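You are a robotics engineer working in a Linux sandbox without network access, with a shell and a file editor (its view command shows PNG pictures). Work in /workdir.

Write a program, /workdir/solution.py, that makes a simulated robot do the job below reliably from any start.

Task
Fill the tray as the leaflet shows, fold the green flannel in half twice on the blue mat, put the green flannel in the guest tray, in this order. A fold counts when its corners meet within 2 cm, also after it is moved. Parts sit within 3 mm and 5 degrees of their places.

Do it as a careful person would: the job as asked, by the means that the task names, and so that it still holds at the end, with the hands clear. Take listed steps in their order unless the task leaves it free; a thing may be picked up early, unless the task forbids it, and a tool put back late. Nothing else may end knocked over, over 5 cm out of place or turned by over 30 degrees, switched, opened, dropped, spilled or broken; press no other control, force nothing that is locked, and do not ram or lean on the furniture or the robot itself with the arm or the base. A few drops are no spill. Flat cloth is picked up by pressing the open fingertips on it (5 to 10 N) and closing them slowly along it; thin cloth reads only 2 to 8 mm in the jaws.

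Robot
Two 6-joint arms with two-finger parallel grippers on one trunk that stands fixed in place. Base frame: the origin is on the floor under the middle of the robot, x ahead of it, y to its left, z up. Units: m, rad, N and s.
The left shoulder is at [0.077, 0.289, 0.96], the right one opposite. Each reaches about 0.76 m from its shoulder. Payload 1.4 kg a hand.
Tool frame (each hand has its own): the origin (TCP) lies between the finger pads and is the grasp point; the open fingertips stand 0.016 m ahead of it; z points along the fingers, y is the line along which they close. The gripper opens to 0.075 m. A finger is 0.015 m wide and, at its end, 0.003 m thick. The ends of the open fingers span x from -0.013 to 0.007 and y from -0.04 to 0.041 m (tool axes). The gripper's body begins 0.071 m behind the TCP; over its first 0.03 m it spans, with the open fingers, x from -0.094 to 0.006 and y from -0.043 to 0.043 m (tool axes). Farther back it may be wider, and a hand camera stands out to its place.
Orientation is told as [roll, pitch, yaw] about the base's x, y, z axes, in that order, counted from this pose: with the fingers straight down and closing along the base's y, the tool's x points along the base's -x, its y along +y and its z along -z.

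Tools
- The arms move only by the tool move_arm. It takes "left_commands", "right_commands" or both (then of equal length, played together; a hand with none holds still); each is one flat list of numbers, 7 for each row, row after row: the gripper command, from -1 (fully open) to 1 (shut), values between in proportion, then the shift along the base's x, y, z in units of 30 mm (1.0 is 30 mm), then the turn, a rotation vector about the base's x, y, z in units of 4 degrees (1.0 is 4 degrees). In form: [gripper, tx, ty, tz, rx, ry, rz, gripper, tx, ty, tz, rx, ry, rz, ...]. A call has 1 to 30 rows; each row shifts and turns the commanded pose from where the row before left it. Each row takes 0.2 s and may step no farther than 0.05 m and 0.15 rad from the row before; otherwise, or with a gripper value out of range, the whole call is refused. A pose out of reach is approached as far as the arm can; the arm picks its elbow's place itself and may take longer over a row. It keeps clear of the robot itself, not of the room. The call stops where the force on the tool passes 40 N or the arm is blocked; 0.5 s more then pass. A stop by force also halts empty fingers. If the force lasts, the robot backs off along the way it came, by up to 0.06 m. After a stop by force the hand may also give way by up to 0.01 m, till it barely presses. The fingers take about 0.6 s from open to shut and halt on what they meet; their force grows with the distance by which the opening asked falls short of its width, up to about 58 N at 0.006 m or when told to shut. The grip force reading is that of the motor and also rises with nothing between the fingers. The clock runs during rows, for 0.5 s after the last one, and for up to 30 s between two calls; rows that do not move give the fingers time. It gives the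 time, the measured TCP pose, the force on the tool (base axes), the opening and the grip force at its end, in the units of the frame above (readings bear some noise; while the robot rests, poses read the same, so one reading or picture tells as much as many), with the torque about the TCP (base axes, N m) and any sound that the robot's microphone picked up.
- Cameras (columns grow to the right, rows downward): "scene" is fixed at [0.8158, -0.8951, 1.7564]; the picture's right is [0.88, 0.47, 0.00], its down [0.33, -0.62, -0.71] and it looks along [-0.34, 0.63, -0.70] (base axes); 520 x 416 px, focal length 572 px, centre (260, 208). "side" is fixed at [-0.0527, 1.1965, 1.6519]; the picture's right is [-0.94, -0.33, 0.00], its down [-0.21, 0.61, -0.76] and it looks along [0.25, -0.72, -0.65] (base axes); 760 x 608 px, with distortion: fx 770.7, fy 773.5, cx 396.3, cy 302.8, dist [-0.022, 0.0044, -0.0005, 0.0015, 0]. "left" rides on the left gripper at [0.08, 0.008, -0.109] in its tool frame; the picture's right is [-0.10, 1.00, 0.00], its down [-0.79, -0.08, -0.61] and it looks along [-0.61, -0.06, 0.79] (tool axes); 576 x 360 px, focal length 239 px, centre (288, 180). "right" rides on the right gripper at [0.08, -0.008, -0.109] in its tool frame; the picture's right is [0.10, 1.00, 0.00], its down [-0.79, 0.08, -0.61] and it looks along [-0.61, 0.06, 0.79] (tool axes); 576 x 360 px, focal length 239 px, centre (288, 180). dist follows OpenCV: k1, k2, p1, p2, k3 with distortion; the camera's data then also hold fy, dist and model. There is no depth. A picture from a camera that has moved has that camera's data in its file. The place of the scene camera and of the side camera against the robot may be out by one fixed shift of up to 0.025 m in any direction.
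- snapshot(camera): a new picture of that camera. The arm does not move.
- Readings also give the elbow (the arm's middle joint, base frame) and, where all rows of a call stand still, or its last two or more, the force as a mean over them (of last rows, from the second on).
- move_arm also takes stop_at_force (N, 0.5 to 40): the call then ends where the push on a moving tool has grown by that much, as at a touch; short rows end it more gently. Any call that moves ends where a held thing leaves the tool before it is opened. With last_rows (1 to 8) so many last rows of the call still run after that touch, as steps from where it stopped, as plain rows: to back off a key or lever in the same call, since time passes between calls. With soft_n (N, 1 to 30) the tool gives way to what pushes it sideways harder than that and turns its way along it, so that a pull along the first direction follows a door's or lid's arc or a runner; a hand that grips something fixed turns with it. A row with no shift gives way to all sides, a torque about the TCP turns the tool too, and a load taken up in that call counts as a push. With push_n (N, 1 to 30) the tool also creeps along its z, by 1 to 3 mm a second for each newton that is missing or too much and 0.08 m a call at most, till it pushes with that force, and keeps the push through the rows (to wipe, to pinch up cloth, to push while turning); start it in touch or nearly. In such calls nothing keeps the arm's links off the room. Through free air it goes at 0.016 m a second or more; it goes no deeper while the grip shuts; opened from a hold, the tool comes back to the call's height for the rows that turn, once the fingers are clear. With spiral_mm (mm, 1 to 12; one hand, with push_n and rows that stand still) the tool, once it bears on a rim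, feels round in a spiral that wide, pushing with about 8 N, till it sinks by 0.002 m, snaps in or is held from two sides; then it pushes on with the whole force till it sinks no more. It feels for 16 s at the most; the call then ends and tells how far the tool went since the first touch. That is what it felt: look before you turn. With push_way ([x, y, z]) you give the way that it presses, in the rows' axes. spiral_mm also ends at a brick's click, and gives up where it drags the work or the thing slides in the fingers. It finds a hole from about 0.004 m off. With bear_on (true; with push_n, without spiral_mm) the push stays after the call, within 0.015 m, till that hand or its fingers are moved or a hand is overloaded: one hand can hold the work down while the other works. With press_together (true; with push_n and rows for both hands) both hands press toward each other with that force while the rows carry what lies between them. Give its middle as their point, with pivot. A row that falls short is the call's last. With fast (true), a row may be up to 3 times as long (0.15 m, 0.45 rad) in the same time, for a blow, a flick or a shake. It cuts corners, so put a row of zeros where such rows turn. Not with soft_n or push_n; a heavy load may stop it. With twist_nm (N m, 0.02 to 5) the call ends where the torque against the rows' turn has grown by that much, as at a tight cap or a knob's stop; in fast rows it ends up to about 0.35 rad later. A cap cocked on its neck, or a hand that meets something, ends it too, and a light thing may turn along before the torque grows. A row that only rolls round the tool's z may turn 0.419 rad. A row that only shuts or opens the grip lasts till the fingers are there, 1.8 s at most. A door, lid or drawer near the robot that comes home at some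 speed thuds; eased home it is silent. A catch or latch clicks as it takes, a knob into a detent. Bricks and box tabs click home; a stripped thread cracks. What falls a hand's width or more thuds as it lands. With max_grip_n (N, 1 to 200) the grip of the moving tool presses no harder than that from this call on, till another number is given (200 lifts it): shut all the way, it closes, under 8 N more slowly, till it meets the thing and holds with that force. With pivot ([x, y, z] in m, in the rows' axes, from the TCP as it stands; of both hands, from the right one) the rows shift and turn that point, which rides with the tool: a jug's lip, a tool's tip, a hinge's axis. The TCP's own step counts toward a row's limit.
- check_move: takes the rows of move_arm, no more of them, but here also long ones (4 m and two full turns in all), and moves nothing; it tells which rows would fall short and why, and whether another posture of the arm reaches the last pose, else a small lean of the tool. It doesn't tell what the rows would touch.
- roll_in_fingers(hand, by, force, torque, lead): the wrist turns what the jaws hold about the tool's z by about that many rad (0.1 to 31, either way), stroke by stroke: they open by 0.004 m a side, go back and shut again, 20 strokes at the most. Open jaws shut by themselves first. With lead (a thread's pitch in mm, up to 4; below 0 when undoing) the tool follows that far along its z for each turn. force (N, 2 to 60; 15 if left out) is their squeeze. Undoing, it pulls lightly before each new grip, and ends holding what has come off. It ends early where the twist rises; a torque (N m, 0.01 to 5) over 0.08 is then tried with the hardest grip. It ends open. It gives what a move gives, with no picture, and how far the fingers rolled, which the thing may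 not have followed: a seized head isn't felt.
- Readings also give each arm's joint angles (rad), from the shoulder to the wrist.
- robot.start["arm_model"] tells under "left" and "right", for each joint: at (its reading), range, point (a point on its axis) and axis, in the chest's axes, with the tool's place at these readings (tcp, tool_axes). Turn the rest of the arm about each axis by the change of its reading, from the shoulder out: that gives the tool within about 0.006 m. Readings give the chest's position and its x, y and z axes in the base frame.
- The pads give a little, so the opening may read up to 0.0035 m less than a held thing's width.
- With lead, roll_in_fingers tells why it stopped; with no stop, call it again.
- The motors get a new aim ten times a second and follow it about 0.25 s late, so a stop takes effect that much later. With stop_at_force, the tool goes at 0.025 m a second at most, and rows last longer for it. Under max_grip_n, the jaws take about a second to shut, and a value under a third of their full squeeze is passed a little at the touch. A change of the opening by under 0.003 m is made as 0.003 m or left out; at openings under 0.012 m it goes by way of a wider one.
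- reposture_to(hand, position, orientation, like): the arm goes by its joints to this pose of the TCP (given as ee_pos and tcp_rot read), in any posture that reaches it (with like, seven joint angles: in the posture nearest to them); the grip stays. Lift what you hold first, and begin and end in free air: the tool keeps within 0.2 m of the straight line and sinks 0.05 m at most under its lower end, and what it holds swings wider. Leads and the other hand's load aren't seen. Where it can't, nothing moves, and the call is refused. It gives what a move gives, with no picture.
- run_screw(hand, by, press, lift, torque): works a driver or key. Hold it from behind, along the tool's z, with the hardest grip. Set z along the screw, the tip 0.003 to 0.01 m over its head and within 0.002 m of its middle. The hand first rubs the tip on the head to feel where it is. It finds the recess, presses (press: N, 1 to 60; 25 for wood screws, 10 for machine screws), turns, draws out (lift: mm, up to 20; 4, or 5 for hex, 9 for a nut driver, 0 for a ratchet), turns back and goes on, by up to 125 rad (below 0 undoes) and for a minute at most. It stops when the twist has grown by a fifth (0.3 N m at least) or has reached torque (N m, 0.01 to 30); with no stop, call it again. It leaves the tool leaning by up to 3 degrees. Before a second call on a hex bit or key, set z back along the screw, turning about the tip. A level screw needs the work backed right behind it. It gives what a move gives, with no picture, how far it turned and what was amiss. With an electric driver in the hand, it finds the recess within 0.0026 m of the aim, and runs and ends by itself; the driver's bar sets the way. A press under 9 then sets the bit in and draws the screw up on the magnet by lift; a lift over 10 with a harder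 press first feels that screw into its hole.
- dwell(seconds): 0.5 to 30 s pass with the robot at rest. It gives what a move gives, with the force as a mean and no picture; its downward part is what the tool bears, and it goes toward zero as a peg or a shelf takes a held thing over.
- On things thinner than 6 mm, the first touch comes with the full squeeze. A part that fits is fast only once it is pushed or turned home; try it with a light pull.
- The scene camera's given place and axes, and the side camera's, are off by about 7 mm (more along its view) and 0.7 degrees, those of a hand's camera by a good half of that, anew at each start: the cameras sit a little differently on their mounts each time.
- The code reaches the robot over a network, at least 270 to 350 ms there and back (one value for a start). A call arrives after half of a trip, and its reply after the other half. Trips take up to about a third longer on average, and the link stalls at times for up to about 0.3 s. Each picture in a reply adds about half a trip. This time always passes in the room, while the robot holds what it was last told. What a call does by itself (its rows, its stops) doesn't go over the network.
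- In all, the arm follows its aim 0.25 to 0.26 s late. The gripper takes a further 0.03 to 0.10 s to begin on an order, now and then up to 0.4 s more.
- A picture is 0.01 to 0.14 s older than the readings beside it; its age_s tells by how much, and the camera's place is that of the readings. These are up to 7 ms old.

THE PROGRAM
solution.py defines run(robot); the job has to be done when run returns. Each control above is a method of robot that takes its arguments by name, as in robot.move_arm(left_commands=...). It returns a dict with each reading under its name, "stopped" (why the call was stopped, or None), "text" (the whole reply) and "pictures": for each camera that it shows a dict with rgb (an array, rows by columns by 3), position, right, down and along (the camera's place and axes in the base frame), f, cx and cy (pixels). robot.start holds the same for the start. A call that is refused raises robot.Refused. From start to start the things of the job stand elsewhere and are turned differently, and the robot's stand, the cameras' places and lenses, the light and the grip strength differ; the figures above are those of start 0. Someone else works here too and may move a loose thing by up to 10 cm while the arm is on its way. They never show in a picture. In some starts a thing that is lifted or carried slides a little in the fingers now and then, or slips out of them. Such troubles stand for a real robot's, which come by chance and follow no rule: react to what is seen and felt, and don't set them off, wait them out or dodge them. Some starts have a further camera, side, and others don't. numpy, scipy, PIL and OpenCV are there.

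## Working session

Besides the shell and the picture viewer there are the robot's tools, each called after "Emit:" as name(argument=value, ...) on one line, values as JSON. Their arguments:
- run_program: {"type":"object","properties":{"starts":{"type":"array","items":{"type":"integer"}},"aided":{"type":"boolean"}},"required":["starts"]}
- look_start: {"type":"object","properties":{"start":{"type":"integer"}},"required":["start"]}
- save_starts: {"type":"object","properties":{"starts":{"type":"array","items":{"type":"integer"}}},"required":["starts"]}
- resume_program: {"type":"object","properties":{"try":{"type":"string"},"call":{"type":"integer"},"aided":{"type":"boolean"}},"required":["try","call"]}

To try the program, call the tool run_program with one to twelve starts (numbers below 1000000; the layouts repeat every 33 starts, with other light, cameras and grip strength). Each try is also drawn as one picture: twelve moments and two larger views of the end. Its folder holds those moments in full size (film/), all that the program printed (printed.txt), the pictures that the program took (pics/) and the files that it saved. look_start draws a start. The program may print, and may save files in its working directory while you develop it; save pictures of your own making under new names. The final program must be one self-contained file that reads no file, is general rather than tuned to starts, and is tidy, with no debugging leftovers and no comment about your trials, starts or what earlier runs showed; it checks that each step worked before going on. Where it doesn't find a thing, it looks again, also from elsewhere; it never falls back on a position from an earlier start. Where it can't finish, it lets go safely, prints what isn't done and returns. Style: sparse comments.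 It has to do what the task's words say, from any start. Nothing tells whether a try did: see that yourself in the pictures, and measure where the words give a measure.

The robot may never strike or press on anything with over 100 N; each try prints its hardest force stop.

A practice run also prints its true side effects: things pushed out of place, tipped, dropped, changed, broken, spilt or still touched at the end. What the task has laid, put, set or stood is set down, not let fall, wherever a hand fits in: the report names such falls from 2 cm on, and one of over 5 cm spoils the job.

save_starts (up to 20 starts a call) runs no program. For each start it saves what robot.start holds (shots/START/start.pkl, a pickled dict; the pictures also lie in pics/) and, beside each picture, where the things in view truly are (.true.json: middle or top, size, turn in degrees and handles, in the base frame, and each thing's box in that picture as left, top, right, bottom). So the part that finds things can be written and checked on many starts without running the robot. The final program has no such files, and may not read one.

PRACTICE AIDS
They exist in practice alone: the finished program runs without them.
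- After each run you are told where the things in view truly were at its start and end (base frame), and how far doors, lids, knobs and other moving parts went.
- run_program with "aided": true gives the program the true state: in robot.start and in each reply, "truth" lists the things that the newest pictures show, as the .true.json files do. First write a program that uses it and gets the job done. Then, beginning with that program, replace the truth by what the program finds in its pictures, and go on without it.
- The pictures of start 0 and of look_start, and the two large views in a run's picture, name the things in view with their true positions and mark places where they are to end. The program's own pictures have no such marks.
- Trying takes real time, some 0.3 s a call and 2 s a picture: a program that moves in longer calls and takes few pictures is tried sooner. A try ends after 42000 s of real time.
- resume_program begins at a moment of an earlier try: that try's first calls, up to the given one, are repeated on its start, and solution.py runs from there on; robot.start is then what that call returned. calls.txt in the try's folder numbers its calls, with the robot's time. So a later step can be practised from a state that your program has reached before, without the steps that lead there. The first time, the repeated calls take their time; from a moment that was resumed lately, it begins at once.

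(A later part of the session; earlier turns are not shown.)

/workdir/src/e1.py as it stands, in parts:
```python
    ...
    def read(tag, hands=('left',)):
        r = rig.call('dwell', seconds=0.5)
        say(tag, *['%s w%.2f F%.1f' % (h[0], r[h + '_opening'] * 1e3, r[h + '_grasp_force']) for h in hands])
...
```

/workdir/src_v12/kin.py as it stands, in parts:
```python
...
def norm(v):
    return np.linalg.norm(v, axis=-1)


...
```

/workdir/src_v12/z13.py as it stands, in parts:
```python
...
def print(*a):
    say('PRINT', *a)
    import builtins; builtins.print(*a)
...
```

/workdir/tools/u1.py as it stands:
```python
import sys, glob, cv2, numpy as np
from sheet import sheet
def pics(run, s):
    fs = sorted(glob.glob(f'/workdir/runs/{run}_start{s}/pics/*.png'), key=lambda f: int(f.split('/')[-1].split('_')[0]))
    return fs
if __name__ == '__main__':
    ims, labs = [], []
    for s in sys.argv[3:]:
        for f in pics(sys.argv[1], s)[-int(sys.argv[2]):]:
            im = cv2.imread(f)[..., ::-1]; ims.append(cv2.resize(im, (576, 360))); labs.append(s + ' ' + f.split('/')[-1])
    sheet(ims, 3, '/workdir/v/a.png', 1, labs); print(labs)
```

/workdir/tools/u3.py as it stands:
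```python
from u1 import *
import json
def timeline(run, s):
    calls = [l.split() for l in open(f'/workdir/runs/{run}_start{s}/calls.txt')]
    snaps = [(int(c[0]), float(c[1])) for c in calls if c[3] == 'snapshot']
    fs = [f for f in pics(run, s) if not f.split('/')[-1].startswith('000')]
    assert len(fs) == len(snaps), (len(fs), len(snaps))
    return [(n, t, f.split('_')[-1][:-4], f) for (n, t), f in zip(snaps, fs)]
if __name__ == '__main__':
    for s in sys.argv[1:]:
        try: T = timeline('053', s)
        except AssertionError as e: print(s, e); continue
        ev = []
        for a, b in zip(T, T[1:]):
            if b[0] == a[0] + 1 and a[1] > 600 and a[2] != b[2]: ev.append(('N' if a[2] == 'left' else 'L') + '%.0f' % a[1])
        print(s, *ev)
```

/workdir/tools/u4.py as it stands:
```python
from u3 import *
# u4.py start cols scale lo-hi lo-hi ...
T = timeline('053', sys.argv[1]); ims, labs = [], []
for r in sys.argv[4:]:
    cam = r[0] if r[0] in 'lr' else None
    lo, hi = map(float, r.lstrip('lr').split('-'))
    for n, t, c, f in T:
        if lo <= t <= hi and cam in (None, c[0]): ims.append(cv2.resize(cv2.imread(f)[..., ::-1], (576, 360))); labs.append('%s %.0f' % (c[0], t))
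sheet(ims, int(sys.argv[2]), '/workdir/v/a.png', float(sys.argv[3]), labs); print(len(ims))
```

View /workdir/v/a.png

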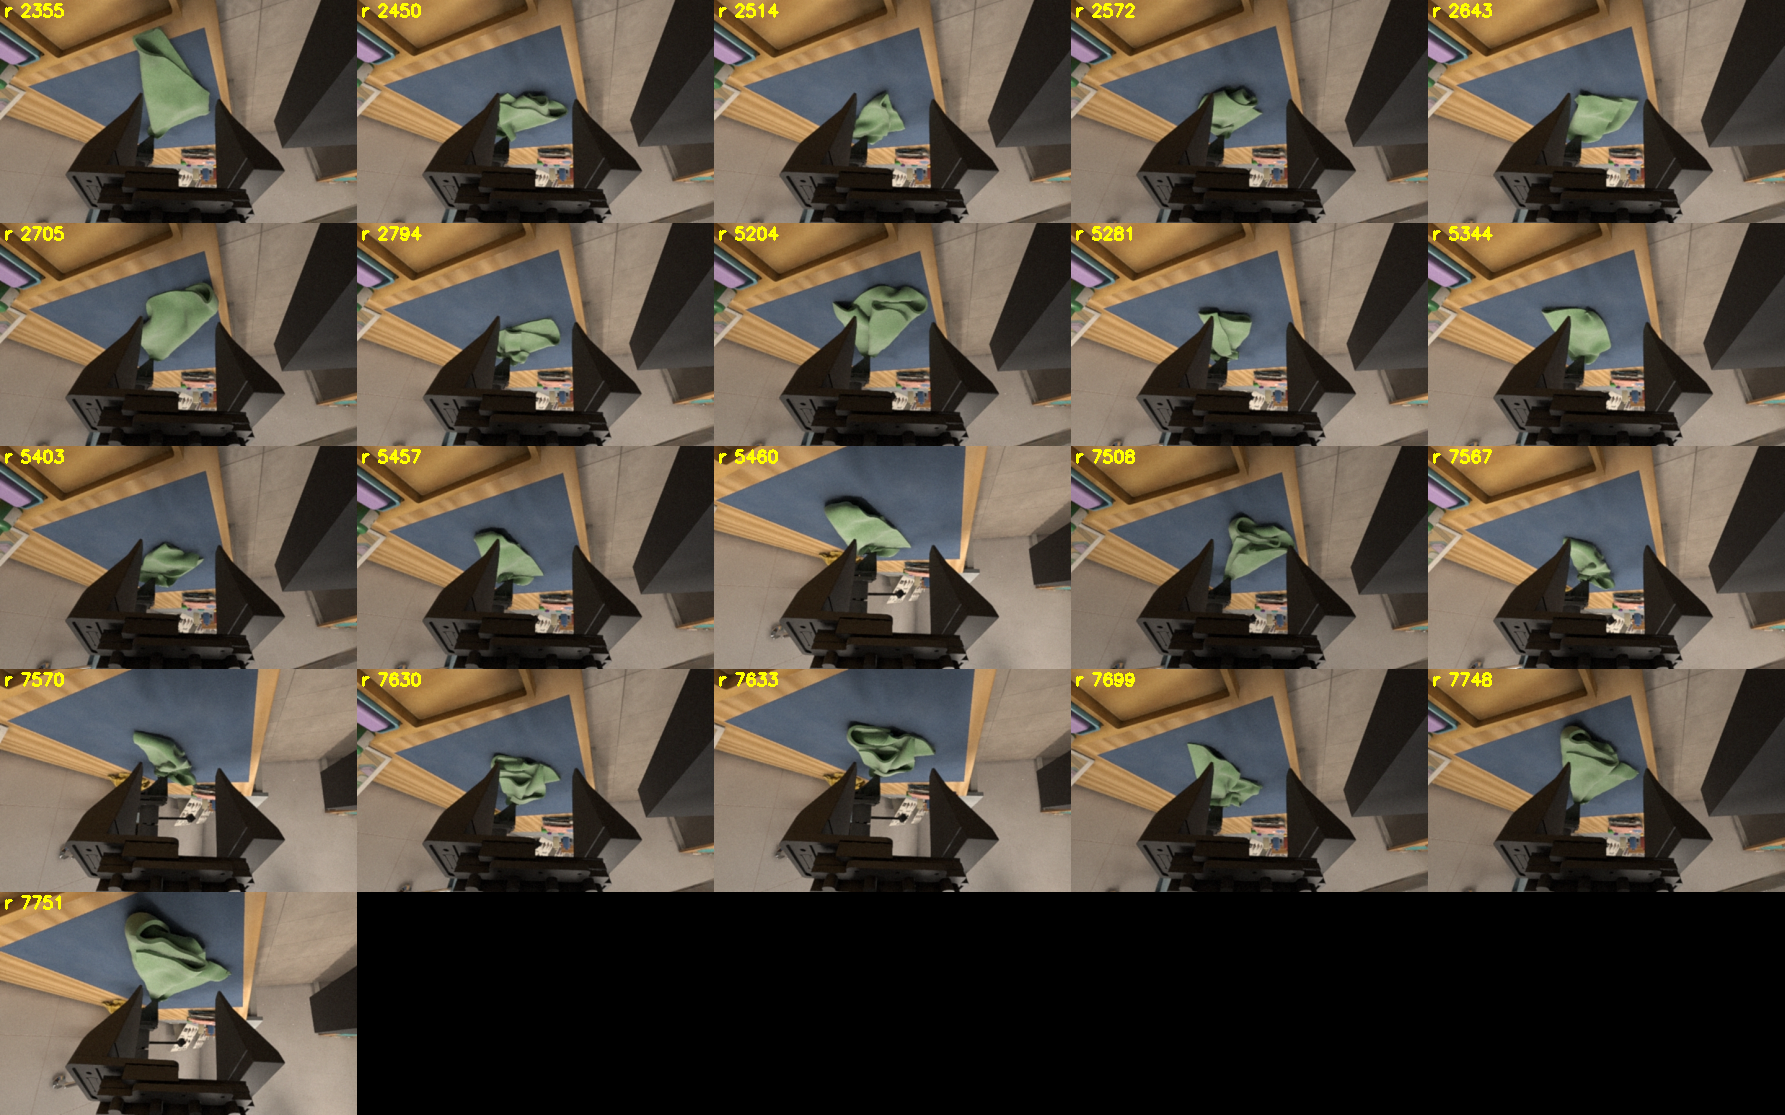

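```bash
cd /workdir; cat > tools/w4.py <<'E'
import glob, re, numpy as np
for d in sorted(glob.glob('/workdir/runs/0[45][0-9]_start*')):
    try: L = open(d + '/say.txt').read().split('\n')
    except OSError: continue
    if int(d.split('/')[-1][:3]) < 47: continue
    kite = ''
    for i, l in enumerate(L):
        if ' kite ' in l: kite = l.split('kite')[1].split('|')[0]
        m = re.match(r'\[\d+ (\d+)s\] (picked|corner taken|near taken)', l)
        if m and 'picked top' not in l:
            k = m.group(2)
            for h, c, off, w in re.findall(r'([lr]) (\d) (\(\S+\)) w([\d.]+)', l):
                if float(w) > 6.95 and (k == 'near taken' or h == 'r' and k == 'corner taken' or h == 'l' and k == 'picked'):
                    T = re.search(r'T (\S+)', l); T = np.array(eval(T.group(1))); ds = np.sort(np.linalg.norm(T - T[int(c)], axis=1))[1]
                    print(d.split('/')[-1][:3], d.split('start')[1], m.group(1), k[:4], h, w, off, 'next corner %.0f' % ds, ('two ' if k == 'picked' and '| r ' in l else ''), l.split('picked')[1].split('|')[0][-6:] if k == 'picked' else kite if k[0] == 'c' else '')
E
python tools/w4.py | sort -k4,4 -k6,6n | cut -c1-110 | head -90
```

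```text
047 19 922 corn r 7.0 (-15,-6,17) next corner 120   336 (47,25) False True 
049 115 666 corn r 7.0 (-4,16,-12) next corner 162   349 (105,-22) True True 
051 162 2431 corn r 7.0 (2,-0,16) next corner 196   373 (19,-5) False True 
052 177 868 corn r 7.0 (-11,4,11) next corner 97   360 (14,20) True True 
047 13 696 corn r 7.1 (2,-7,8) next corner 225   386 (-20,16) False True 
051 160 1181 corn r 7.1 (-3,-7,-6) next corner 144   340 (31,28) False True 
047 7 512 corn r 7.2 (-21,-8,0) next corner 62   330 (78,5) True True 
049 130 173 corn r 7.2 (-1,1,0) next corner 76   367 (-2,30) True True 
049 130 887 corn r 7.2 (11,-23,-1) next corner 89   376 (21,-6) True True 
051 155 1458 corn r 7.3 (2,5,-2) next corner 85   352 (19,26) True True 
052 192 2641 corn r 7.3 (-13,-55,17) next corner 135   340 (9,48) False True 
049 108 526 corn r 7.5 (37,-6,12) next corner 187   328 (101,5) False True 
047 7 389 corn r 7.6 (-13,-2,-3) next corner 218   357 (159,-48) True True 
048 81 1116 corn r 7.6 (4,-15,-4) next corner 170   406 (11,-29) True True 
048 86 2208 corn r 7.6 (-2,-13,-9) next corner 160   342 (72,2) False True 
048 97 1718 corn r 7.6 (-0,-4,0) next corner 174   392 (36,-29) True True 
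049 100 724 corn r 7.6 (10,17,-10) next corner 147   329 (57,30) False True 
049 130 1336 corn r 7.6 (0,1,13) next corner 84   372 (-20,26) False True 
049 130 1755 corn r 7.6 (-14,-23,-0) next corner 94   365 (87,-22) False True 
049 114 524 corn r 7.7 (14,8,-15) next corner 86   349 (66,3) False True 
051 162 977 corn r 7.7 (-5,-20,1) next corner 176   362 (34,12) True True 
049 115 1514 corn r 7.8 (-42,18,20) next corner 127   359 (30,10) False True 
049 73 1158 corn r 7.8 (-1,-14,-3) next corner 132   334 (67,14) False True 
048 86 1347 corn r 7.9 (-6,3,-2) next corner 189   345 (137,-26) True True 
049 130 1611 corn r 7.9 (-23,-62,19) next corner 161   358 (14,38) False True 
052 185 3491 corn r 8.0 (-6,11,-1) next corner 128   342 (33,-6) False True 
048 79 1997 corn r 8.1 (0,1,-1) next corner 137   351 (26,18) True True 
049 115 1142 corn r 8.1 (-7,13,-6) next corner 58   350 (44,10) True True 
052 170 1081 corn r 8.1 (-2,-3,-1) next corner 145   359 (31,9) True True 
052 170 4584 corn r 8.1 (-12,18,-1) next corner 136   361 (13,-31) False True 
049 100 1516 corn r 8.2 (5,-2,-2) next corner 139   400 (93,-73) False True 
047 14 144 corn r 8.3 (2,-7,8) next corner 125   352 (9,56) False True 
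049 107 291 corn r 8.3 (-21,9,9) next corner 111   357 (46,3) False True 
051 160 1035 corn r 8.5 (-3,-14,1) next corner 159   334 (36,30) False True 
049 104 985 near l 7.0 (1,-7,-1) next corner 225  
051 162 1172 near l 7.0 (-1,-14,40) next corner 170  
052 192 2818 near l 7.3 (6,14,-1) next corner 129  
047 14 416 near r 7.6 (-1,-15,-2) next corner 277  
051 162 1439 near r 7.7 (-5,-9,16) next corner 188  
047 1 87 pick l 7.0 (-3,-0,-2) next corner 153   True 
047 19 1250 pick l 7.0 (-6,0,8) next corner 159 two   True 
047 3 834 pick l 7.0 (11,-5,30) next corner 52  False 
048 66 1334 pick l 7.0 (42,41,-10) next corner 120   True 
048 66 1951 pick l 7.0 (6,25,-6) next corner 63   True 
048 68 2016 pick l 7.0 (9,-9,15) next corner 120  False 
049 108 249 pick l 7.0 (-0,2,3) next corner 263   True 
049 108 334 pick l 7.0 (-3,-35,11) next corner 79 two  False 
049 108 604 pick l 7.0 (-9,37,-10) next corner 45  False 
049 111 501 pick l 7.0 (-39,-55,-11) next corner 152   True 
049 111 87 pick l 7.0 (-4,-0,-3) next corner 150   True 
049 115 86 pick l 7.0 (-0,2,-1) next corner 145  False 
049 73 1259 pick l 7.0 (-8,4,-2) next corner 97   True 
049 73 961 pick l 7.0 (-8,0,1) next corner 149  False 
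051 142 1572 pick l 7.0 (16,-24,-1) next corner 172  False 
051 157 1666 pick l 7.0 (9,27,-9) next corner 153   True 
051 157 2391 pick l 7.0 (-5,-1,0) next corner 52 two   True 
052 169 1511 pick l 7.0 (33,15,-3) next corner 113 two  False 
052 170 3355 pick l 7.0 (3,3,7) next corner 276   True 
052 170 3978 pick l 7.0 (1,2,1) next corner 34  False 
052 170 4102 pick l 7.0 (-7,-10,28) next corner 116 two  False 
052 185 3527 pick l 7.0 (-13,10,9) next corner 117  False 
055 111 92 pick l 7.0 (-5,2,-4) next corner 152   True 
055 192 89 pick l 7.0 (-0,1,5) next corner 162  False 
047 13 751 pick l 7.1 (-0,-0,-2) next corner 12 two   True 
048 81 1829 pick l 7.1 (10,-14,-7) next corner 31 two   True 
049 108 90 pick l 7.1 (-0,3,-3) next corner 161   True 
048 86 2236 pick l 7.2 (1,-34,3) next corner 175  False 
048 95 1426 pick l 7.2 (4,-7,-6) next corner 45 two   True 
048 95 1681 pick l 7.2 (-2,-4,-3) next corner 23 two   True 
048 95 1931 pick l 7.2 (53,-58,-9) next corner 178   True 
048 95 2041 pick l 7.2 (-28,-24,-4) next corner 103  False 
048 97 1757 pick l 7.2 (5,-14,-2) next corner 156   True 
049 100 1544 pick l 7.2 (7,-1,-2) next corner 134  False 
049 100 761 pick l 7.2 (14,-1,-10) next corner 163  False 
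049 100 914 pick l 7.2 (4,7,-4) next corner 115 two  False 
049 130 1649 pick l 7.2 (-27,-44,-10) next corner 141  False 
047 19 1313 pick l 7.3 (2,2,-4) next corner 103 two   True 
048 68 1921 pick l 7.3 (9,14,3) next corner 63   True 
049 115 1243 pick l 7.3 (5,3,26) next corner 49   True 
049 77 1066 pick l 7.3 (-6,-2,-1) next corner 143  False 
052 192 2471 pick l 7.3 (73,10,-8) next corner 29   True 
047 16 87 pick l 7.4 (1,3,-1) next corner 147  False 
049 107 1244 pick l 7.4 (-14,-12,24) next corner 196   True 
049 107 328 pick l 7.4 (-38,-21,-0) next corner 129  False 
049 73 1196 pick l 7.4 (7,-18,2) next corner 128  False 
047 13 519 pick l 7.5 (0,-1,7) next corner 175 two   True 
047 13 87 pick l 7.5 (-0,-4,-7) next corner 151  False 
049 115 1401 pick l 7.5 (-39,-26,29) next corner 131 two  False 
049 115 1653 pick l 7.5 (-29,10,-2) next corner 38  False 
052 170 1045 pick l 7.5 (1,1,-0) next corner 148  False 
```

```bash
cd /workdir; cat > tools/w5.py <<'E'
import glob, re, numpy as np, collections
rows = []
for d in sorted(glob.glob('/workdir/runs/0[45][0-9]_start*')):
    try: L = open(d + '/say.txt').read().split('\n')
    except OSError: continue
    if not 47 <= int(d.split('/')[-1][:3]) <= 52: continue
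    prev, last = 'first', None
    for i, l in enumerate(L):
        if ' SURVEY ' in l: prev = 'first'; last = None
        if ' kite ' in l and last:
            n = float(l.split('kite')[1].split()[0]); 
            if last['len'] is None: last['len'] = n; prev = ('afterT' if last['top'] else 'afterP') + ('0' if last['prev'] == 'first' else '') + ('L' if n > 330 else '')
        m = re.match(r'\[\d+ (\d+)s\] picked', l)
        if m:
            g = re.search(r'l (\d) (\(\S+\)) w([\d.]+)', l)
            if not g: continue
            T = np.array(eval(re.search(r'T (\S+)', l).group(1))); ds = np.sort(np.linalg.norm(T - T[int(g.group(1))], axis=1))[1]
            last = dict(top='picked top' in l, prev='two' if '| r ' in l else prev, w=float(g.group(3)), off=np.linalg.norm(eval(g.group(2))), ds=ds, sq='True' in l.split('|')[0], len=None, key=d.split('/')[-1] + ':' + m.group(1)); rows.append(last)
for prev in sorted({r['prev'] for r in rows}):
    print(prev)
    for lo, hi in ((0, 6), (6, 7.05), (7.05, 7.85), (7.85, 8.6), (8.6, 9.8), (9.8, 30)):
        S = [r for r in rows if r['prev'] == prev and not r['top'] and lo <= r['w'] < hi]
        good = lambda r: r['off'] < 30 and r['ds'] > 60
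        if S: print('   w %.1f-%.1f n%3d single %3d (square %d/%d) doubled %2d offcorner %2d | long %d/%d' % (lo, hi, len(S), sum(map(good, S)), sum(good(r) for r in S if r['sq']), sum(r['sq'] for r in S), sum(r['off'] < 30 and r['ds'] <= 60 for r in S), sum(r['off'] >= 30 for r in S), sum(r['len'] > 325 for r in S if r['len']), sum(bool(r['len']) for r in S)))
    S = [r for r in rows if r['prev'] == prev and r['top'] and r['len']]
    if S: print('   top: n', len(S), 'long', sum(r['len'] > 325 for r in S))
E
python tools/w5.py
```

```text
afterP
   w 0.0-6.0 n 24 single   9 (square 7/14) doubled 10 offcorner  5 | long 18/24
   w 6.0-7.0 n 12 single   4 (square 1/4) doubled  4 offcorner  4 | long 4/12
   w 7.0-7.8 n  6 single   2 (square 1/2) doubled  0 offcorner  4 | long 0/3
   w 9.8-30.0 n  1 single   0 (square 0/1) doubled  0 offcorner  1 | long 0/0
   top: n 4 long 0
afterP0
   w 0.0-6.0 n 11 single   6 (square 4/6) doubled  1 offcorner  4 | long 9/11
   w 6.0-7.0 n  4 single   2 (square 2/4) doubled  0 offcorner  2 | long 1/4
   w 7.0-7.8 n  1 single   1 (square 1/1) doubled  0 offcorner  0 | long 0/0
   w 7.8-8.6 n  2 single   1 (square 1/1) doubled  1 offcorner  0 | long 0/0
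   w 8.6-9.8 n  1 single   1 (square 1/1) doubled  0 offcorner  0 | long 0/0
   w 9.8-30.0 n  1 single   0 (square 0/0) doubled  0 offcorner  1 | long 0/0
   top: n 5 long 0
afterP0L
   w 0.0-6.0 n  1 single   1 (square 0/0) doubled  0 offcorner  0 | long 1/1
   w 6.0-7.0 n  2 single   2 (square 1/1) doubled  0 offcorner  0 | long 2/2
   w 7.0-7.8 n  8 single   4 (square 1/2) doubled  1 offcorner  3 | long 0/2
   w 7.8-8.6 n  5 single   3 (square 2/4) doubled  0 offcorner  2 | long 2/4
   w 8.6-9.8 n  1 single   0 (square 0/0) doubled  0 offcorner  1 | long 0/0
   top: n 8 long 0
afterPL
   w 7.0-7.8 n  1 single   1 (square 0/0) doubled  0 offcorner  0 | long 0/0
   w 8.6-9.8 n  4 single   3 (square 1/1) doubled  0 offcorner  1 | long 0/1
   top: n 4 long 1
afterT
   w 0.0-6.0 n 14 single   8 (square 5/9) doubled  6 offcorner  0 | long 13/14
   w 6.0-7.0 n 10 single   5 (square 4/6) doubled  1 offcorner  4 | long 6/10
   w 7.0-7.8 n  2 single   1 (square 0/1) doubled  1 offcorner  0 | long 0/0
   w 7.8-8.6 n  2 single   0 (square 0/1) doubled  0 offcorner  2 | long 0/0
   w 8.6-9.8 n  1 single   1 (square 1/1) doubled  0 offcorner  0 | long 0/0
   w 9.8-30.0 n  2 single   1 (square 0/0) doubled  1 offcorner  0 | long 0/0
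   top: n 8 long 0
afterT0
   w 0.0-6.0 n 10 single   3 (square 2/6) doubled  2 offcorner  5 | long 5/10
   w 6.0-7.0 n 16 single   2 (square 1/11) doubled  1 offcorner 13 | long 6/16
   w 7.0-7.8 n  3 single   0 (square 0/2) doubled  0 offcorner  3 | long 0/1
   w 7.8-8.6 n  6 single   0 (square 0/2) doubled  0 offcorner  6 | long 0/2
   w 9.8-30.0 n  2 single   0 (square 0/0) doubled  0 offcorner  2 | long 0/0
   top: n 8 long 0
first
   w 0.0-6.0 n 86 single  68 (square 55/70) doubled  5 offcorner 13 | long 77/81
   w 6.0-7.0 n 57 single  50 (square 35/39) doubled  2 offcorner  5 | long 42/50
   w 7.0-7.8 n 15 single  12 (square 7/10) doubled  0 offcorner  3 | long 13/15
   w 7.8-8.6 n  5 single   4 (square 2/3) doubled  1 offcorner  0 | long 4/5
   top: n 63 long 26
two
   w 0.0-6.0 n178 single 110 (square 109/164) doubled 47 offcorner 21 | long 0/0
   w 6.0-7.0 n 41 single  15 (square 12/29) doubled 10 offcorner 16 | long 0/0
   w 7.0-7.8 n 14 single   5 (square 4/9) doubled  4 offcorner  5 | long 0/0
   w 7.8-8.6 n  7 single   3 (square 2/3) doubled  2 offcorner  2 | long 0/0
   w 8.6-9.8 n  5 single   0 (square 0/2) doubled  2 offcorner  3 | long 0/0
   w 9.8-30.0 n  1 single   1 (square 0/0) doubled  0 offcorner  0 | long 0/0
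```

```bash
cd /workdir/tools; python u4.py 206 6 0.55 4060-4112 6040-6090 6970-7016; python u3.py 200 203 209 212 215 218 221 224 227 230 231
```

```text
18
200 N1038 L1079 N1454 L1496 N1910 L1961
203 N1388 L1419 N1841 L1868
209 N1223 L1259 N1976 L2012 L2026
212 N1109 L1156 N2002 L2035
215 N1209 L1255 N1973 L2015 N2757 L2807
218 N969 L1002 N1481 L1513 N3047 L3078 N3521 L3550 N4370 L4408 N4774 L4802 N5285 L5321
221 N1336 L1367 N2059 L2091 N3007 L3048
224 N1004 L1041 N1626 L1654
227 N1185 L1216 N1946 L1980 L1983 L1998 N2054 L2086 N2855 L2893 N3978 L4006 N4642 L4678 N5074 L5107 N5979 L6019 L6033 N6086 L6119 L6134 N6698 L6734
230 N1116 L1146 N2416 L2448 N2855 L2884 N3536 L3565 N3998 L4031
231 N1080 L1112
```

View /workdir/v/a.png

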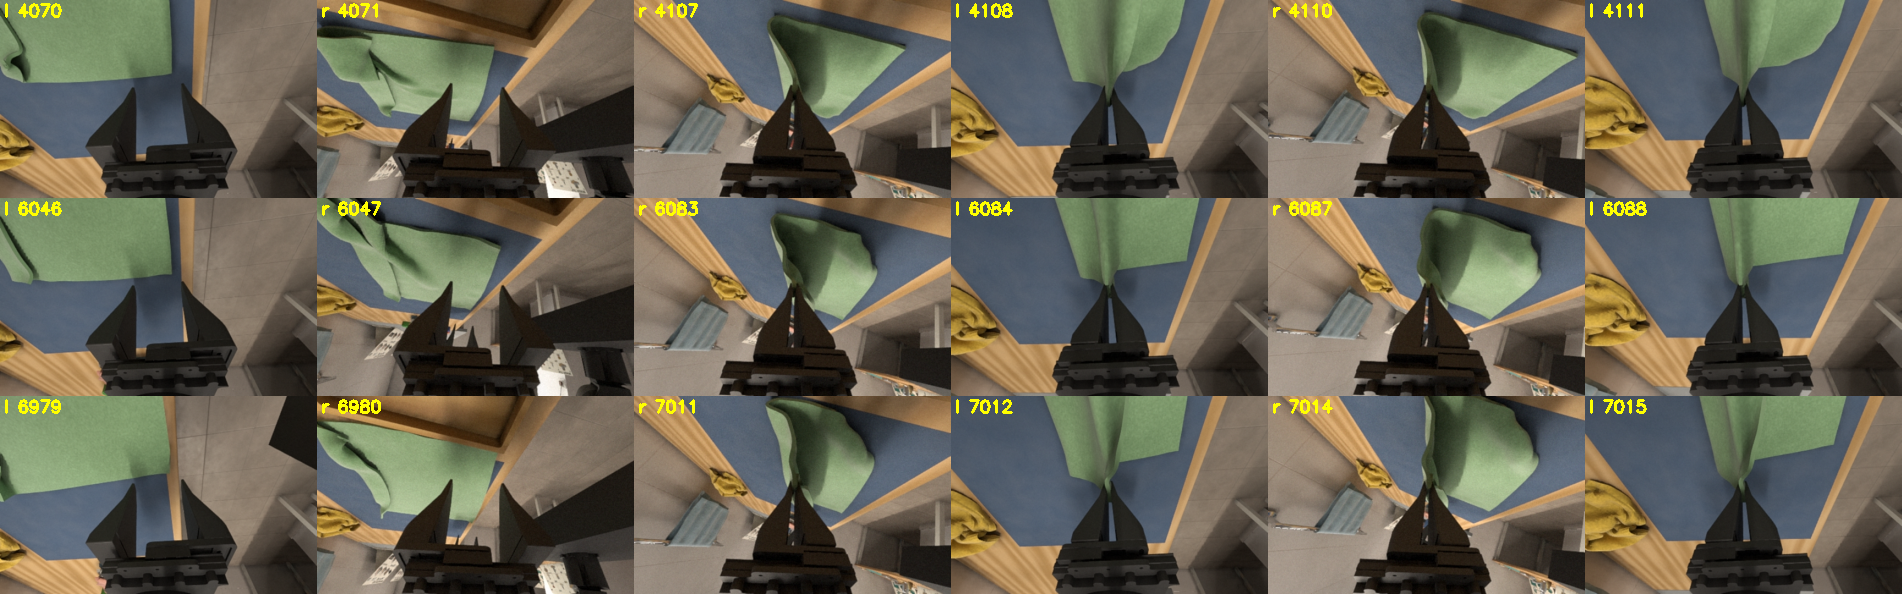

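```bash
cd /workdir; cat src/fill.py
```

```text
# ---------------------------------------------------------------- filling the tray

ABOVE_PARTS = TABLE + 0.085
# Where to look for parts: the hand, the place relative to the tray, the hand's spin.
LOOKOUTS = (('right', (-0.14, -0.19), 0), ('right', (-0.15, -0.33), 0), ('right', (-0.02, -0.23), 0), ('right', (0.06, -0.2), 1),
            ('right', (0.06, -0.25), -1), ('right', (0.21, -0.2), 0))
ELSEWHERE = (('right', (-0.16, -0.27), 1), ('right', (-0.16, -0.27), -1), ('right', (0.02, -0.34), 0), ('right', (0.2, -0.32), 0),
             ('right', (0.1, -0.12), 0), ('right', (-0.08, -0.05), 0), ('left', (-0.1, -0.05), 0), ('left', (0.08, -0.05), 0),
             ('left', (0.2, 0.06), 0), ('left', (-0.05, 0.18), 0))


class Filler:
    def __init__(self, rig):
        self.rig = rig
        self.tray = Fixtures(rig.world)
        self.parts = kit(self.tray)

    # ---- finding

    def screens(self, part):
        return [self.tray] + [thing for thing in self.rig.things if thing is not part]

    def set_down(self, part, pose):
        on_tray = floor_at(pose[0][:2], self.rig.world.tray) > TABLE
        part.put(pose, self.tray if on_tray else None)
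        if part not in self.rig.things:
            self.rig.things.append(part)

    def accept(self, part, fit):
        self.set_down(part, fit.pose)
        part.yaw_doubt = np.hypot(np.sqrt(fit.spread[5, 5]), 0.005)

    def forget(self, part):
        part.base, part.seated = None, False
        self.rig.things = [thing for thing in self.rig.things if thing is not part]

    def refit(self, part, views, shift=0.003, least=FOUND):
        """Follow a resting part over a short way; None if it is out of sight."""
        fit = Fit(part.shape, part.pose, views, resting_doubt(part.shape, part.pose, shift, part.yaw_doubt), self.screens(part))
        note('refit', self, part, fit)
        if fit.merit > least:
            self.accept(part, fit)
        return bool(fit.merit > least) if fit.seen > 0.4 or fit.merit > least else None

    def examine(self, target, first=None, count=2):
        """Close views of a place from several sides."""
        rig, views = self.rig, []
        for arm in sorted(rig.arms.values(), key=lambda arm: (arm is not first, norm(target - arm_base(arm.hand)))):
            for side in (1, -1):
                for swerve, distance in itertools.product((0.8, 0.55, 0.3, 0.1), (0.19, 0.23, 0.28, 0.34)):
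                    with contextlib.suppress(Trouble):
                        views.append(rig.inspect(arm, target, distance, (0.1, 0.85), (side * swerve,)))
                        break
            rig.park(arm)
            if len(views) >= count:
                break
        return views

    def survey(self, lookouts=LOOKOUTS):
        """Find the parts that are not yet in their places."""
        rig, views = self.rig, []
        for hand, places in itertools.groupby(lookouts, key=lambda lookout: lookout[0]):
            for _, offset, spin in places:
                with contextlib.suppress(Trouble):
                    views.append(rig.inspect(rig.arms[hand], carry(self.tray.pose, at(offset, 0.02)), 0.31, spin=spin))
            rig.park(rig.arms[hand])
        loose = sorted((part for part in self.parts if not part.seated), key=lambda part: part.shape in (POT, TUBE, LID))
        for part in loose:
            if part in rig.things and self.refit(part, views) is False:
                self.forget(part)
        for search in (self.glance_for, self.search_for):
            for part in loose:
                if part not in rig.things:
                    search(part, views, self.free_spots(part, 0.12 if lookouts is LOOKOUTS else 0.27))

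    def free_spots(self, part, leftmost):
        """Where the part may be; among the tray's recesses, which look like the lid, only once it has been lifted."""
        rig = self.rig
        xy = rig.world.tray[:2] + np.mgrid[-0.27:0.33:0.003, -0.42:leftmost:0.003].reshape(2, -1).T
        spots = np.c_[xy, floor_at(xy, rig.world.tray)]
        rooms = [thing.distance(spots + 0.005 * UP) - 0.005 for thing in rig.things] + [leaflet_distance(spots, rig.world.tray) + 0.02]
        return spots[(np.min(rooms, 0) > 0) & (part.lifted | (spots[:, 2] < TABLE + TRAY_HIGH))]

    def glance_for(self, part, views, spots):
        fit = first_sure(standing_fits(part.shape, views, spots, self.screens(part)))
        note('found', self, part, fit)
        if fit.merit > SURE:
            self.accept(part, fit)

    def search_for(self, part, views, spots):
        """Look for a part in any attitude, and take a closer look at what seems to be it."""
        shape, screens = part.shape, self.screens(part)
        seats = [shifted(part.seat, rise * UP) for rise in (0, 0.007)] if part.host is self.tray or part.host.seated else []
        for closer in range(3):
            by_seat = (Fit(shape, seat, views, free_doubt(shape, seat, 0.005, 0.2), screens, (9, 7, 5, 4, 3, 3)) for seat in seats)
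            fit = first_sure(itertools.chain(standing_fits(shape, views, spots, screens), by_seat, fallen_fits(shape, views, spots, screens)))
            if fit.merit < SURE:
                others = (shifted(fit.pose, rise * UP) for rise in (0, -0.012, 0.012))
                fit = first_sure(itertools.chain([fit], (Fit(shape, p, views, free_doubt(shape, p, 0.008, 0.2), screens, (9, 7, 5, 4, 3, 3)) for p in others)))
            note('searched', self, part, fit)
            if closer and fit.merit > FOUND:
                return self.accept(part, fit)
            if closer == 2 or fit.merit < 0.08:
                return None
            views = views + self.examine(carry(fit.pose, shape.middle))

    # ---- moving

    def steer(self, arm, offset, goal):
        """Move the aim by what a frame on the tool misses of its goal, never far from the hand; gives what it misses then."""
        miss = gap(goal, compose(arm.pose, offset))
        step = np.where(np.abs(miss) > [0.004, 0.004, 0.004, 0.03, 0.03, 0.03], 1.0, 0.8) * miss
        aim = compose(nudged(compose(arm.aimed(), offset), step), invert(offset))
        lead = aim[0] - arm.pose[0]
        aim = shifted(aim, np.clip(lead, [-0.014, -0.014, -0.022], [0.014, 0.014, 0.03]) - lead)
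        if not self.rig.line(arm, aim, pace=0.012, rest=1):
            raise Trouble(f'the {arm.hand} hand was stopped')
        return gap(goal, compose(arm.pose, offset))

    def aloft(self, arm, tool, least, opening=None):
        """The lowest pose over this one from which the hand can travel."""
        best = (-1.0, None)
        for rise in np.arange(least, least + 0.16, 0.015):
            pose = arm.leaning(shifted(tool, rise * UP), most=0.3, margin=0.02)
            if pose:
                room = self.rig.clearance(arm, [arm.joints_for(pose)], opening)
                best = max(best, (room, pose), key=lambda pair: pair[0])
                if room > 0.018:
                    break
        if best[1] is None:
            raise Trouble(f'the {arm.hand} arm has no room to rise')
        return best[1]

    def rise(self, arm, least=0.02):
        tool = arm.pose
        self.rig.line(arm, shifted(tool, least * UP), self.aloft(arm, tool, least + 0.01), pace=0.018)

    def close_in(self, part, move):
        """Bring the open fingers down around the part, watching it all the way."""
        rig, arm = self.rig, move.arm
        twin, offset = compose(invert(part.pose), move.start), invert(move.hold)
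        closing = move.start[1] @ move.hold[1][:, 1]
        upward = unit(UP - closing * closing[2])

        def goal(rise):
            return shifted(compose(part.pose, twin), rise * upward)

        rig.travel(arm, self.aloft(arm, compose(move.start, move.hold), 0.05, move.grip.wide), move.grip.wide)
        view = rig.look(arm)
        moved = [other for other in self.parts if other in rig.things and not other.seated and self.refit(other, [view], 0.002, FOLLOWED) is False]
        if moved and part.alarms < 2:
            part.alarms += 1
            raise Trouble(f'the {moved[0].name} has been moved')
        over = part.top - carry(move.start, move.grip.point)[2] + 0.02
        rig.line(arm, compose(goal(over + 0.012), move.hold), pace=0.02)
        for rises in ((over,), (over / 2, 0.006)):
            for rise in rises:
                self.steer(arm, offset, goal(rise))
            if self.refit(part, [rig.look(arm)], 0.0011, FOLLOWED) is False:
                raise Trouble(f'the {part.name} has been moved')
        for _ in range(7):
            miss = self.steer(arm, offset, goal(0))
            note('close in', self, part, miss)
            if norm(miss[:2]) < 0.0013 and abs(miss[2]) < 0.0012:
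                break
        if norm(miss[:3]) > 0.005:
            raise Trouble(f'the fingers do not get around the {part.name}')
        return compose(part.pose, twin)

    def take(self, part, move):
        rig, arm, shape = self.rig, move.arm, part.shape
        move.start = start = self.close_in(part, move)
        part.lifted = True
        rig.jaws(arm, 0, max_grip_n=part.squeeze)
        rig.send({arm.hand: [arm.aim] * 2})
        note('shut', self, part, arm.opening - move.grip.width)
        if not max(move.grip.width - 0.007, 0.0003) < arm.opening < move.grip.width + 0.004:
            raise Trouble(f'the {part.name} is not in the fingers')
        view = rig.look(arm)
        pad, closing = carry(start, move.grip.point), arm.pose[1][:, 1]
        spin = rz(gap(arm.pose, compose(start, move.hold))[5] * (has_fallen(start) or not shape.is_round))
        guess = pad + closing * (closing @ (arm.pose[0] - pad)) + spin @ (start[0] - pad), spin @ start[1]
        fit = Fit(shape, guess, [view], resting_doubt(shape, guess, 0.0006, 0.015), self.screens(part), (4, 3, 2, 2))
        note('gripped', self, part, fit)
        part.put(fit.pose if fit.merit > FOLLOWED else guess, arm)
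        rig.lowest = TABLE
        self.note_load(part, arm)
        self.rise(arm, 0.02 + part.sunk * (norm(start[0] - part.seat[0]) < 0.02 if part.host is self.tray else 0))
        self.watch_hold(part, move)

    def note_load(self, part, arm):
        outline = carry(part.local, np.vstack([part.shape.points[::5], part.shape.points[::5] * [1, 1, 0.5]]))
        arm.load = np.c_[outline, np.zeros(len(outline))]

    def holds(self, move):
        return move.arm.grip > 0.99 and move.arm.opening > min(move.grip.width / 10, 0.002)

    def watch_hold(self, part, move):
        """See how the part sits in the fingers: as before, swivelled, or slid."""
        arm, shape = move.arm, part.shape
        if not self.holds(move):
            raise Trouble(f'the {part.name} has slipped out of the fingers')
        view, screens = self.rig.look(arm), self.screens(part)
        if view.tray_met is not None and view.tray_met < 0.15:
            self.rig.world.tray_may_move(0.012)
            view = self.rig.look(arm)
        pad, closing = carry(arm.pose, PAD * UP), arm.pose[1][:, 1]
        level, sag = unit(cross(closing, UP)), 0.04 if move.grip.width < 0.006 else 0.008

        def fitted(guess, slide, pivot, rock):
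            twists = [np.r_[way, 0, 0, 0] for way in (slide * UP, 0.4 * slide * level, 0.0003 * closing)]
            twists += [np.r_[cross(way, guess[0] - pad), way] for way in (pivot * closing, rock * level, 0.006 * UP)]
            return Fit(shape, guess, [view], np.transpose(twists) @ twists, screens, (9, 6, 4, 3, 2, 2)[3 * (pivot < 0.01):])

        fits = [fitted(part.pose, *doubts) for doubts in ((0.0003, 0.006, 0.006), (0.0004, 0.06, sag), (0.005, 0.08, sag))]
        if max(fit.met for fit in fits) < 0.35:
            swung = [(pad + turn(a * closing) @ (part.pose[0] - pad), turn(a * closing) @ part.pose[1]) for a in np.arange(-0.6, 0.61, 0.05)]
            slides = np.array([a * level - b * UP for a in np.arange(-0.008, 0.0081, 0.001) for b in np.arange(0, 0.03, 0.001)])
            fits.append(fitted(best_of(shape, [view], swung, slides, screens)[0], 0.002, 0.03, sag))
        fit = fits[np.argmax([fit.met - handicap for fit, handicap in zip(fits, (0, 0.1, 0.2, 0.3))])]
        note('held', self, part, fit, fits)
        if fit.merit > FOLLOWED:
            part.put(fit.pose, arm)
            self.note_load(part, arm)

    def lower(self, part, move):
        """Bring the held part down into its place; true if it got there. Fingers stay above the rim of a pot or dish."""
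        rig, arm = self.rig, move.arm
        twin, sunk = compose(invert(part.seat), move.goal) if move.seats else None, part.sunk * move.seats

        def goal(rise, aside=0):
            return shifted(compose(part.seat, twin) if move.seats else move.goal, rise * UP + aside)

        def to(rise, aside=0):
            return self.steer(arm, part.local, goal(rise, aside))

        def settle(rises, aside=0):
            for rise in rises:
                miss = to(rise, aside)
                note('over', self, part, rise, miss)
                if rise <= rises[-1] + 0.001 and norm(miss[:2]) < 0.0006 and abs(miss[2]) < 0.003:
                    break

        rig.travel(arm, self.aloft(arm, compose(goal(0), invert(part.local)), sunk + 0.035), pace=0.025)
        self.watch_hold(part, move)
        closing = arm.pose[1][:, 1]
        for along, across_ in ((0, 0), (1, 0), (-1, 0), (0, 1), (0, -1)):
            aside = 0.002 * (along * cross(closing, UP) + across_ * closing)
            rig.line(arm, compose(goal(sunk + 0.028), invert(part.local)), pace=0.018)
            for rise in (0.02, 0.013):
                to(sunk + rise)
            self.watch_hold(part, move)
            fingers = moved_balls(compose(goal(0), invert(part.local)), hand_balls(arm.hand, JAW))
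            short = max(0.0, goal(sunk)[0][2] - fingers[:, 2].min() + 0.0025) * (move.seats and part.host is not self.tray)
            settle(sunk + np.array([0.008, 0.005, 0.003, 0.002, 0.002, 0.002]), aside)
            for rise in np.r_[np.arange(sunk - 0.003, short + 0.002, -0.006), [short] * 4]:
                miss = to(rise, aside)
                lag = (arm.pose[0] - arm.aimed()[0])[2]
                note('in', self, part, rise, miss, lag)
                if lag > 0.017 or rise == short and miss[2] > -0.0007:
                    break
            if short and lag < 0.017:
                settle([short] * 6)
            if rise - miss[2] < max(short + 0.003, sunk - 0.005) or not move.seats:
                return True
            rig.line(arm, shifted(arm.pose, (sunk + 0.015) * UP), pace=0.018)
        return False

    def release(self, part, move):
        rig, arm = self.rig, move.arm
        note('letting go', self, part, gap(part.pose, move.goal))
        lag = (arm.pose[0] - arm.aimed()[0])[2]
        if lag > 0.01:
            rig.line(arm, shifted(arm.aimed(), (lag - 0.007) * UP))
        rig.jaws(arm, arm.opening + move.grip.play + 0.001, 3)
        rig.send({arm.hand: [arm.aim] * 2})
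        arm.load = np.zeros((0, 4))
        self.set_down(part, move.rest)
        part.yaw_doubt += 0.03
        rig.world.tray_may_move(0.0007)
        rig.lowest = ABOVE_PARTS
        self.rise(arm, max(part.top - arm.pose[0][2] + 0.025, 0.02))

    def check(self, part, views):
        """See whether the part sits in its place."""
        shape, screens = part.shape, self.screens(part)
        seat = min(part.copies(part.seat), key=lambda pose: norm(gap(pose, part.pose)))
        free = Fit(shape, seat, views, free_doubt(shape, seat, 0.004, 0.12), screens, (9, 6, 4, 3, 2, 2))
        upright = nudged(seat, gap(free.pose, seat) * [1, 1, 0, 0, 0, 1])
        home = max((Fit(shape, pose, views, resting_doubt(shape, pose, 0.002, 0.2), screens) for pose in (seat, upright)), key=lambda fit: fit.met)
        fit = free if free.met > home.met + 0.1 else home
        off = gap(fit.pose, seat)
        note('check', self, part, fit, off, [home, free])
        if fit.merit < FOLLOWED:
            self.forget(part)
            return
        self.accept(part, fit)
        leeway = (3 if shape is CANDLE else 1) * (1 + 0.15 * max(part.placings - 1, 0))
        errors = norm(off[:2]) / (0.002 if shape is SOAP else 0.003), off[2] / 0.0028, tilt_of(fit.pose) / 0.06, off[5] / 0.05 * (not shape.is_round)
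        part.seated = np.abs(errors).max() < leeway
        if part.seated:
            self.set_down(part, between(seat, nudged(seat, gap(home.pose, seat) * [1, 1, 0, 0, 0, 1]), 0.5))

    def put_back(self, part, move):
        """After a mishap: set down what is still held, and get the hand out of the way."""
        rig, arm = self.rig, move.arm
        if part.base is arm and self.holds(move):
            move.goal, move.rest, move.seats = move.start, move.start, False
            with contextlib.suppress(Trouble):
                self.lower(part, move)
                self.release(part, move)
        if part.base is arm and self.holds(move):
            below = carry(part.pose, part.shape.points)
            drop = (below[:, 2] - floor_at(below[:, :2], rig.world.tray)).min()
            rig.line(arm, shifted(arm.pose, -drop * UP), pace=0.01, stop_at_force=12)
        if arm.grip > 0.99:
            rig.jaws(arm, min(arm.opening + 0.014, JAW), 3)
        if part.base is arm:
            self.forget(part)
        arm.load, rig.lowest = np.zeros((0, 4)), ABOVE_PARTS
        self.rise(arm)
        rig.park(arm)

    def shift(self, part, move):
        """Carry out one lift; true if it went as planned."""
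        try:
            self.take(part, move)
            if not self.lower(part, move):
                raise Trouble(f'the {part.name} does not go in')
            self.release(part, move)
        except Trouble as trouble:
            note('trouble', self, part, trouble)
            self.put_back(part, move)
            self.rig.find_tray()
            self.survey()
            return False
        part.placings += move.seats
        if not move.seats:
            self.rig.park(move.arm)
        return True

    def seat(self, part):
        """Get one part into its place, whatever has become of it on the way."""
        rig, wary, arm = self.rig, True, None
        for _ in range(14):
            for lookouts in (LOOKOUTS, ELSEWHERE, LOOKOUTS + ELSEWHERE):
                if part not in rig.things:
                    self.survey(lookouts)
            if part not in rig.things:
                return
            middle, count = carry(part.pose, part.shape.middle), 3 if part.shape is TUBE else 2
            if norm(part.pose[0] - part.seat[0]) < 0.012:
                self.check(part, self.examine(middle, arm, count))
            elif not part.shape.is_round:
                part.yaw_doubt = 0.1
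                if self.refit(part, self.examine(middle, None, count)) is False:
                    self.forget(part)
            if part.seated:
                return
            if part not in rig.things:
                continue
            fallen = has_fallen(part.pose)
            move = Planner(rig, part).first_move(wary)
            note('plan', self, part, move)
            if move is None:
                if not self.make_room(part):
                    return
            elif self.shift(part, move):
                wary, arm = fallen or move.seats, move.arm
            else:
                wary = True

    def make_room(self, part):
        """Take the nearest loose neighbour to the bay."""
        loose = [thing for thing in self.rig.things if thing is not part and not thing.seated and thing.base is None]
        for other in sorted(loose, key=lambda thing: norm(thing.pose[0] - part.pose[0]))[:3]:
            move = Planner(self.rig, other).to_stop(other.pose)
            if move and norm(other.pose[0] - part.pose[0]) < 0.15:
                self.shift(other, move)
                return True
        return False

    def review(self):
        """Look once more at all that has been seated and is not covered."""
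        views = [view for y in (0.04, -0.04) for view in self.examine(carry(self.tray.pose, at((0.11, y), 0.05)))]
        for part in self.parts:
            if part.seated and part.shape not in (CANDLE, POT, DISH):
                fit = Fit(part.shape, part.pose, views, resting_doubt(part.shape, part.pose, 0.002, 0.05), self.screens(part))
                note('review', self, part, fit, gap(fit.pose, part.seat))
                if fit.seen > 0.4 and (fit.merit < FOLLOWED or norm(gap(fit.pose, part.pose)[:2]) > 0.003):
                    part.seated = False

    def fill(self):
        """Seat the parts in the leaflet's order; of its first four, those behind the tray go first."""
        self.rig.lowest, self.rig.heap = ABOVE_PARTS, 0.05
        for part in self.parts:
            if not part.seated:
                self.forget(part)
        self.survey()
        behind = [part for part in self.parts[:4] if part in self.rig.things and carry(invert(self.tray.pose), part.pose[0])[1] > -0.14]
        for round_ in range(2):
            if round_:
                self.review()
            for part in behind + [part for part in self.parts if part not in behind]:
                if not part.seated:
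                    note('next', self, part)
                    self.seat(part)
                if not round_ and not part.seated and (part not in self.rig.things or norm(part.pose[0] - part.seat[0]) > 0.012):
                    raise Trouble(f'the {part.name} could not be put in its place')
```

```bash
cd /workdir; grep -n "^class \|^def " src/parts.py; sed -n '/^class Part/,/^class Fit/p' src/parts.py | head -130; cd tools; python r053.py | cut -c1-250; tail -14 r053.py | cut -c1-260
```

```text
13:def likeness(hues, colour):
20:def likeness_in_shade(hues, colour, labelled=False):
26:def ring(z, a, b=None, r=None):
33:class Piece:
59:class Shape:
94:def bottle(colour):
112:class Fixtures:
130:class Thing:
159:class Sight:
201:class Fit:
234:def tilt_of(pose):
238:def resting_doubt(shape, pose, shift, yaw):
242:def free_doubt(shape, pose, shift, swing):
249:def likeness_map(view, colour):
255:def grain_of(view):
266:def along_grain(view, uv, normals):
271:def likely_spots(shape, views, spots, screens):
301:def best_of(shape, views, poses, shifts, screens):
321:def square_of(reach, step):
325:def resting(shape, spot, R):
330:def standing_fits(shape, views, spots, screens):
337:def fallen_fits(shape, views, spots, screens):
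347:def first_sure(fits):
200 xy 13.9 3d 24.8 adjacent xy [ 3. 11. 11.  7.] parts [1.  1.  1.  0.  2.2 1.4 1.4 1.  2.2] soap-dish 3.6 [-1, 0, 0]
203 xy 20.2 3d 21.3 adjacent xy [17. 20. 13. 13.] parts [0.  1.4 1.4 1.4 2.8 1.  0.  2.  0. ] soap-dish 2.2 [0, 0, 0]
206 xy 351.7 3d 351.7 adjacent xy [257. 165. 101. 252.] parts [2.1 3.  2.7 2.5 3.4 4.2 1.7 3.  1.5] soap-dish 1.0 [1, 0, 1]
209 xy 23.3 3d 27.7 adjacent xy [15.  2. 12. 23.] parts [1.  1.4 1.  1.  1.4 1.  1.4 1.  1. ] soap-dish 1.0 [-1, -1, 0]
212 xy 16.8 3d 16.8 adjacent xy [ 9. 17.  8.  5.] parts [1.4 1.4 1.  1.4 1.  1.4 1.4 3.2 1. ] soap-dish 1.0 [-2, 0, -1]
215 xy 14.6 3d 22.2 adjacent xy [12.  3.  9.  7.] parts [0.  1.  1.  1.4 1.  2.2 1.4 3.2 1. ] soap-dish 2.0 [0, 0, -1]
218 xy 11.0 3d 20.5 adjacent xy [6. 5. 8. 8.] parts [1.8 1.3 1.6 1.3 1.5 3.8 0.6 0.6 0.7] soap-dish 3.0 [0, 0, -2]
221 xy 16.2 3d 21.1 adjacent xy [ 2. 15. 16.  2.] parts [1.4 1.  1.4 1.4 1.  1.  1.4 2.2 1.4] soap-dish 2.0 [0, 0, 0]
224 xy 13.6 3d 23.0 adjacent xy [14.  1.  4. 13.] parts [1.  1.  1.  1.4 2.  2.2 1.  nan 1. ] soap-dish 1.0 [-1, 0, 0]
227 xy 13.0 3d 21.5 adjacent xy [6. 8. 9. 5.] parts [1.  1.4 1.4 1.  1.  1.  1.  1.4 0. ] soap-dish 1.4 [-1, 0, 0]
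230 xy 15.0 3d 21.2 adjacent xy [14.  2. 11. 12.] parts [1.4 0.  1.  1.  1.  1.4 1.  2.2 2. ] soap-dish 1.0 [-1, 0, 0]
231 xy 12.2 3d 17.0 adjacent xy [ 1. 12.  4. 10.] parts [1.4 1.4 1.4 1.4 1.  2.2 1.4 1.  1. ] soap-dish 2.0 [-2, 1, 0]
218: ([[0.22,0.12,0.772],[0.214,0.119,0.768],[0.209,0.121,0.757],[0.215,0.126,0.753]], (.299,.051,-90.6), [(.494,.127),(.494,.075),(.496,.022),(.495,-.028),(.438,.099),(.441,.099),(.436,-.006),(.436,-.006),(.437,-.006)], (89,89,87)),
221: ([[0.341,0.022,0.751],[0.34,0.024,0.757],[0.328,0.015,0.762],[0.343,0.021,0.772]], (.398,-.05,-90), [(.593,.027),(.595,-.024),(.593,-.075),(.595,-.127),(.535,-.002),(.537,-.002),(.535,-.105),(.535,-.104),(.535,-.105)], (-90,90,-90)),
224: ([[0.274,0.016,0.751],[0.263,0.008,0.756],[0.264,0.008,0.762],[0.267,0.005,0.77]], (.348,-.05,-90), [(.544,.029),(.543,-.024),(.544,-.075),(.543,-.127),(.486,0),(.487,0),(.486,-.105),(np.nan,np.nan),(.486,-.105)], (89,90,-90)),
227: ([[0.326,0.065,0.764],[0.332,0.066,0.771],[0.337,0.072,0.751],[0.328,0.07,0.756]], (.398,0,-90), [(.594,.079),(.595,.027),(.595,-.025),(.594,-.077),(.536,.049),(.537,.048),(.536,-.055),(.535,-.057),(.536,-.056)], (89,-90,-90)),
230: ([[0.327,0.127,0.767],[0.315,0.12,0.751],[0.315,0.118,0.757],[0.315,0.129,0.761]], (.398,.05,-90), [(.593,.129),(.594,.076),(.594,.023),(.594,-.027),(.536,.099),(.535,.099),(.535,-.006),(.535,-.004),(.534,-.006)], (-91,90,-90)),
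231: ([[0.335,0.071,0.768],[0.335,0.072,0.751],[0.323,0.07,0.756],[0.325,0.073,0.762]], (.398,0,-90), [(.593,.079),(.595,.025),(.593,-.027),(.593,-.077),(.536,.049),(.538,.049),(.535,-.055),(.536,-.055),(.536,-.055)], (88,-89,-90)),
}
seats = np.array([(.139,.078),(.139,.026),(.139,-.026),(.139,-.078),(.081,.048),(.081,.048),(.081,-.056),(.081,-.056),(.081,-.056)]) + [.057, 0]
n = lambda a: np.linalg.norm(a, axis=-1)
for s, (C, (x, y, yaw), P, turns) in D.items() if __name__ == "__main__" else ():
    C = np.array(C); a = np.radians(yaw + 90); R = np.array([[np.cos(a), -np.sin(a)], [np.sin(a), np.cos(a)]]); P = np.array(P)
    e = n((P - [x, y]) @ R - seats) * 1e3
    d = C[:, None] - C
    print(s, 'xy %.1f 3d %.1f' % (n(d[..., :2]).max() * 1e3, n(d).max() * 1e3), 'adjacent xy', (n(C - np.roll(C, -1, 0))[:] * 0 + n((C - np.roll(C, -1, 0))[:, :2]) * 1e3).round(0), 'parts', e.round(1), 'soap-dish %.1f' % (n(P[5] - P[4]) * 1e3), [round((t - yaw
```

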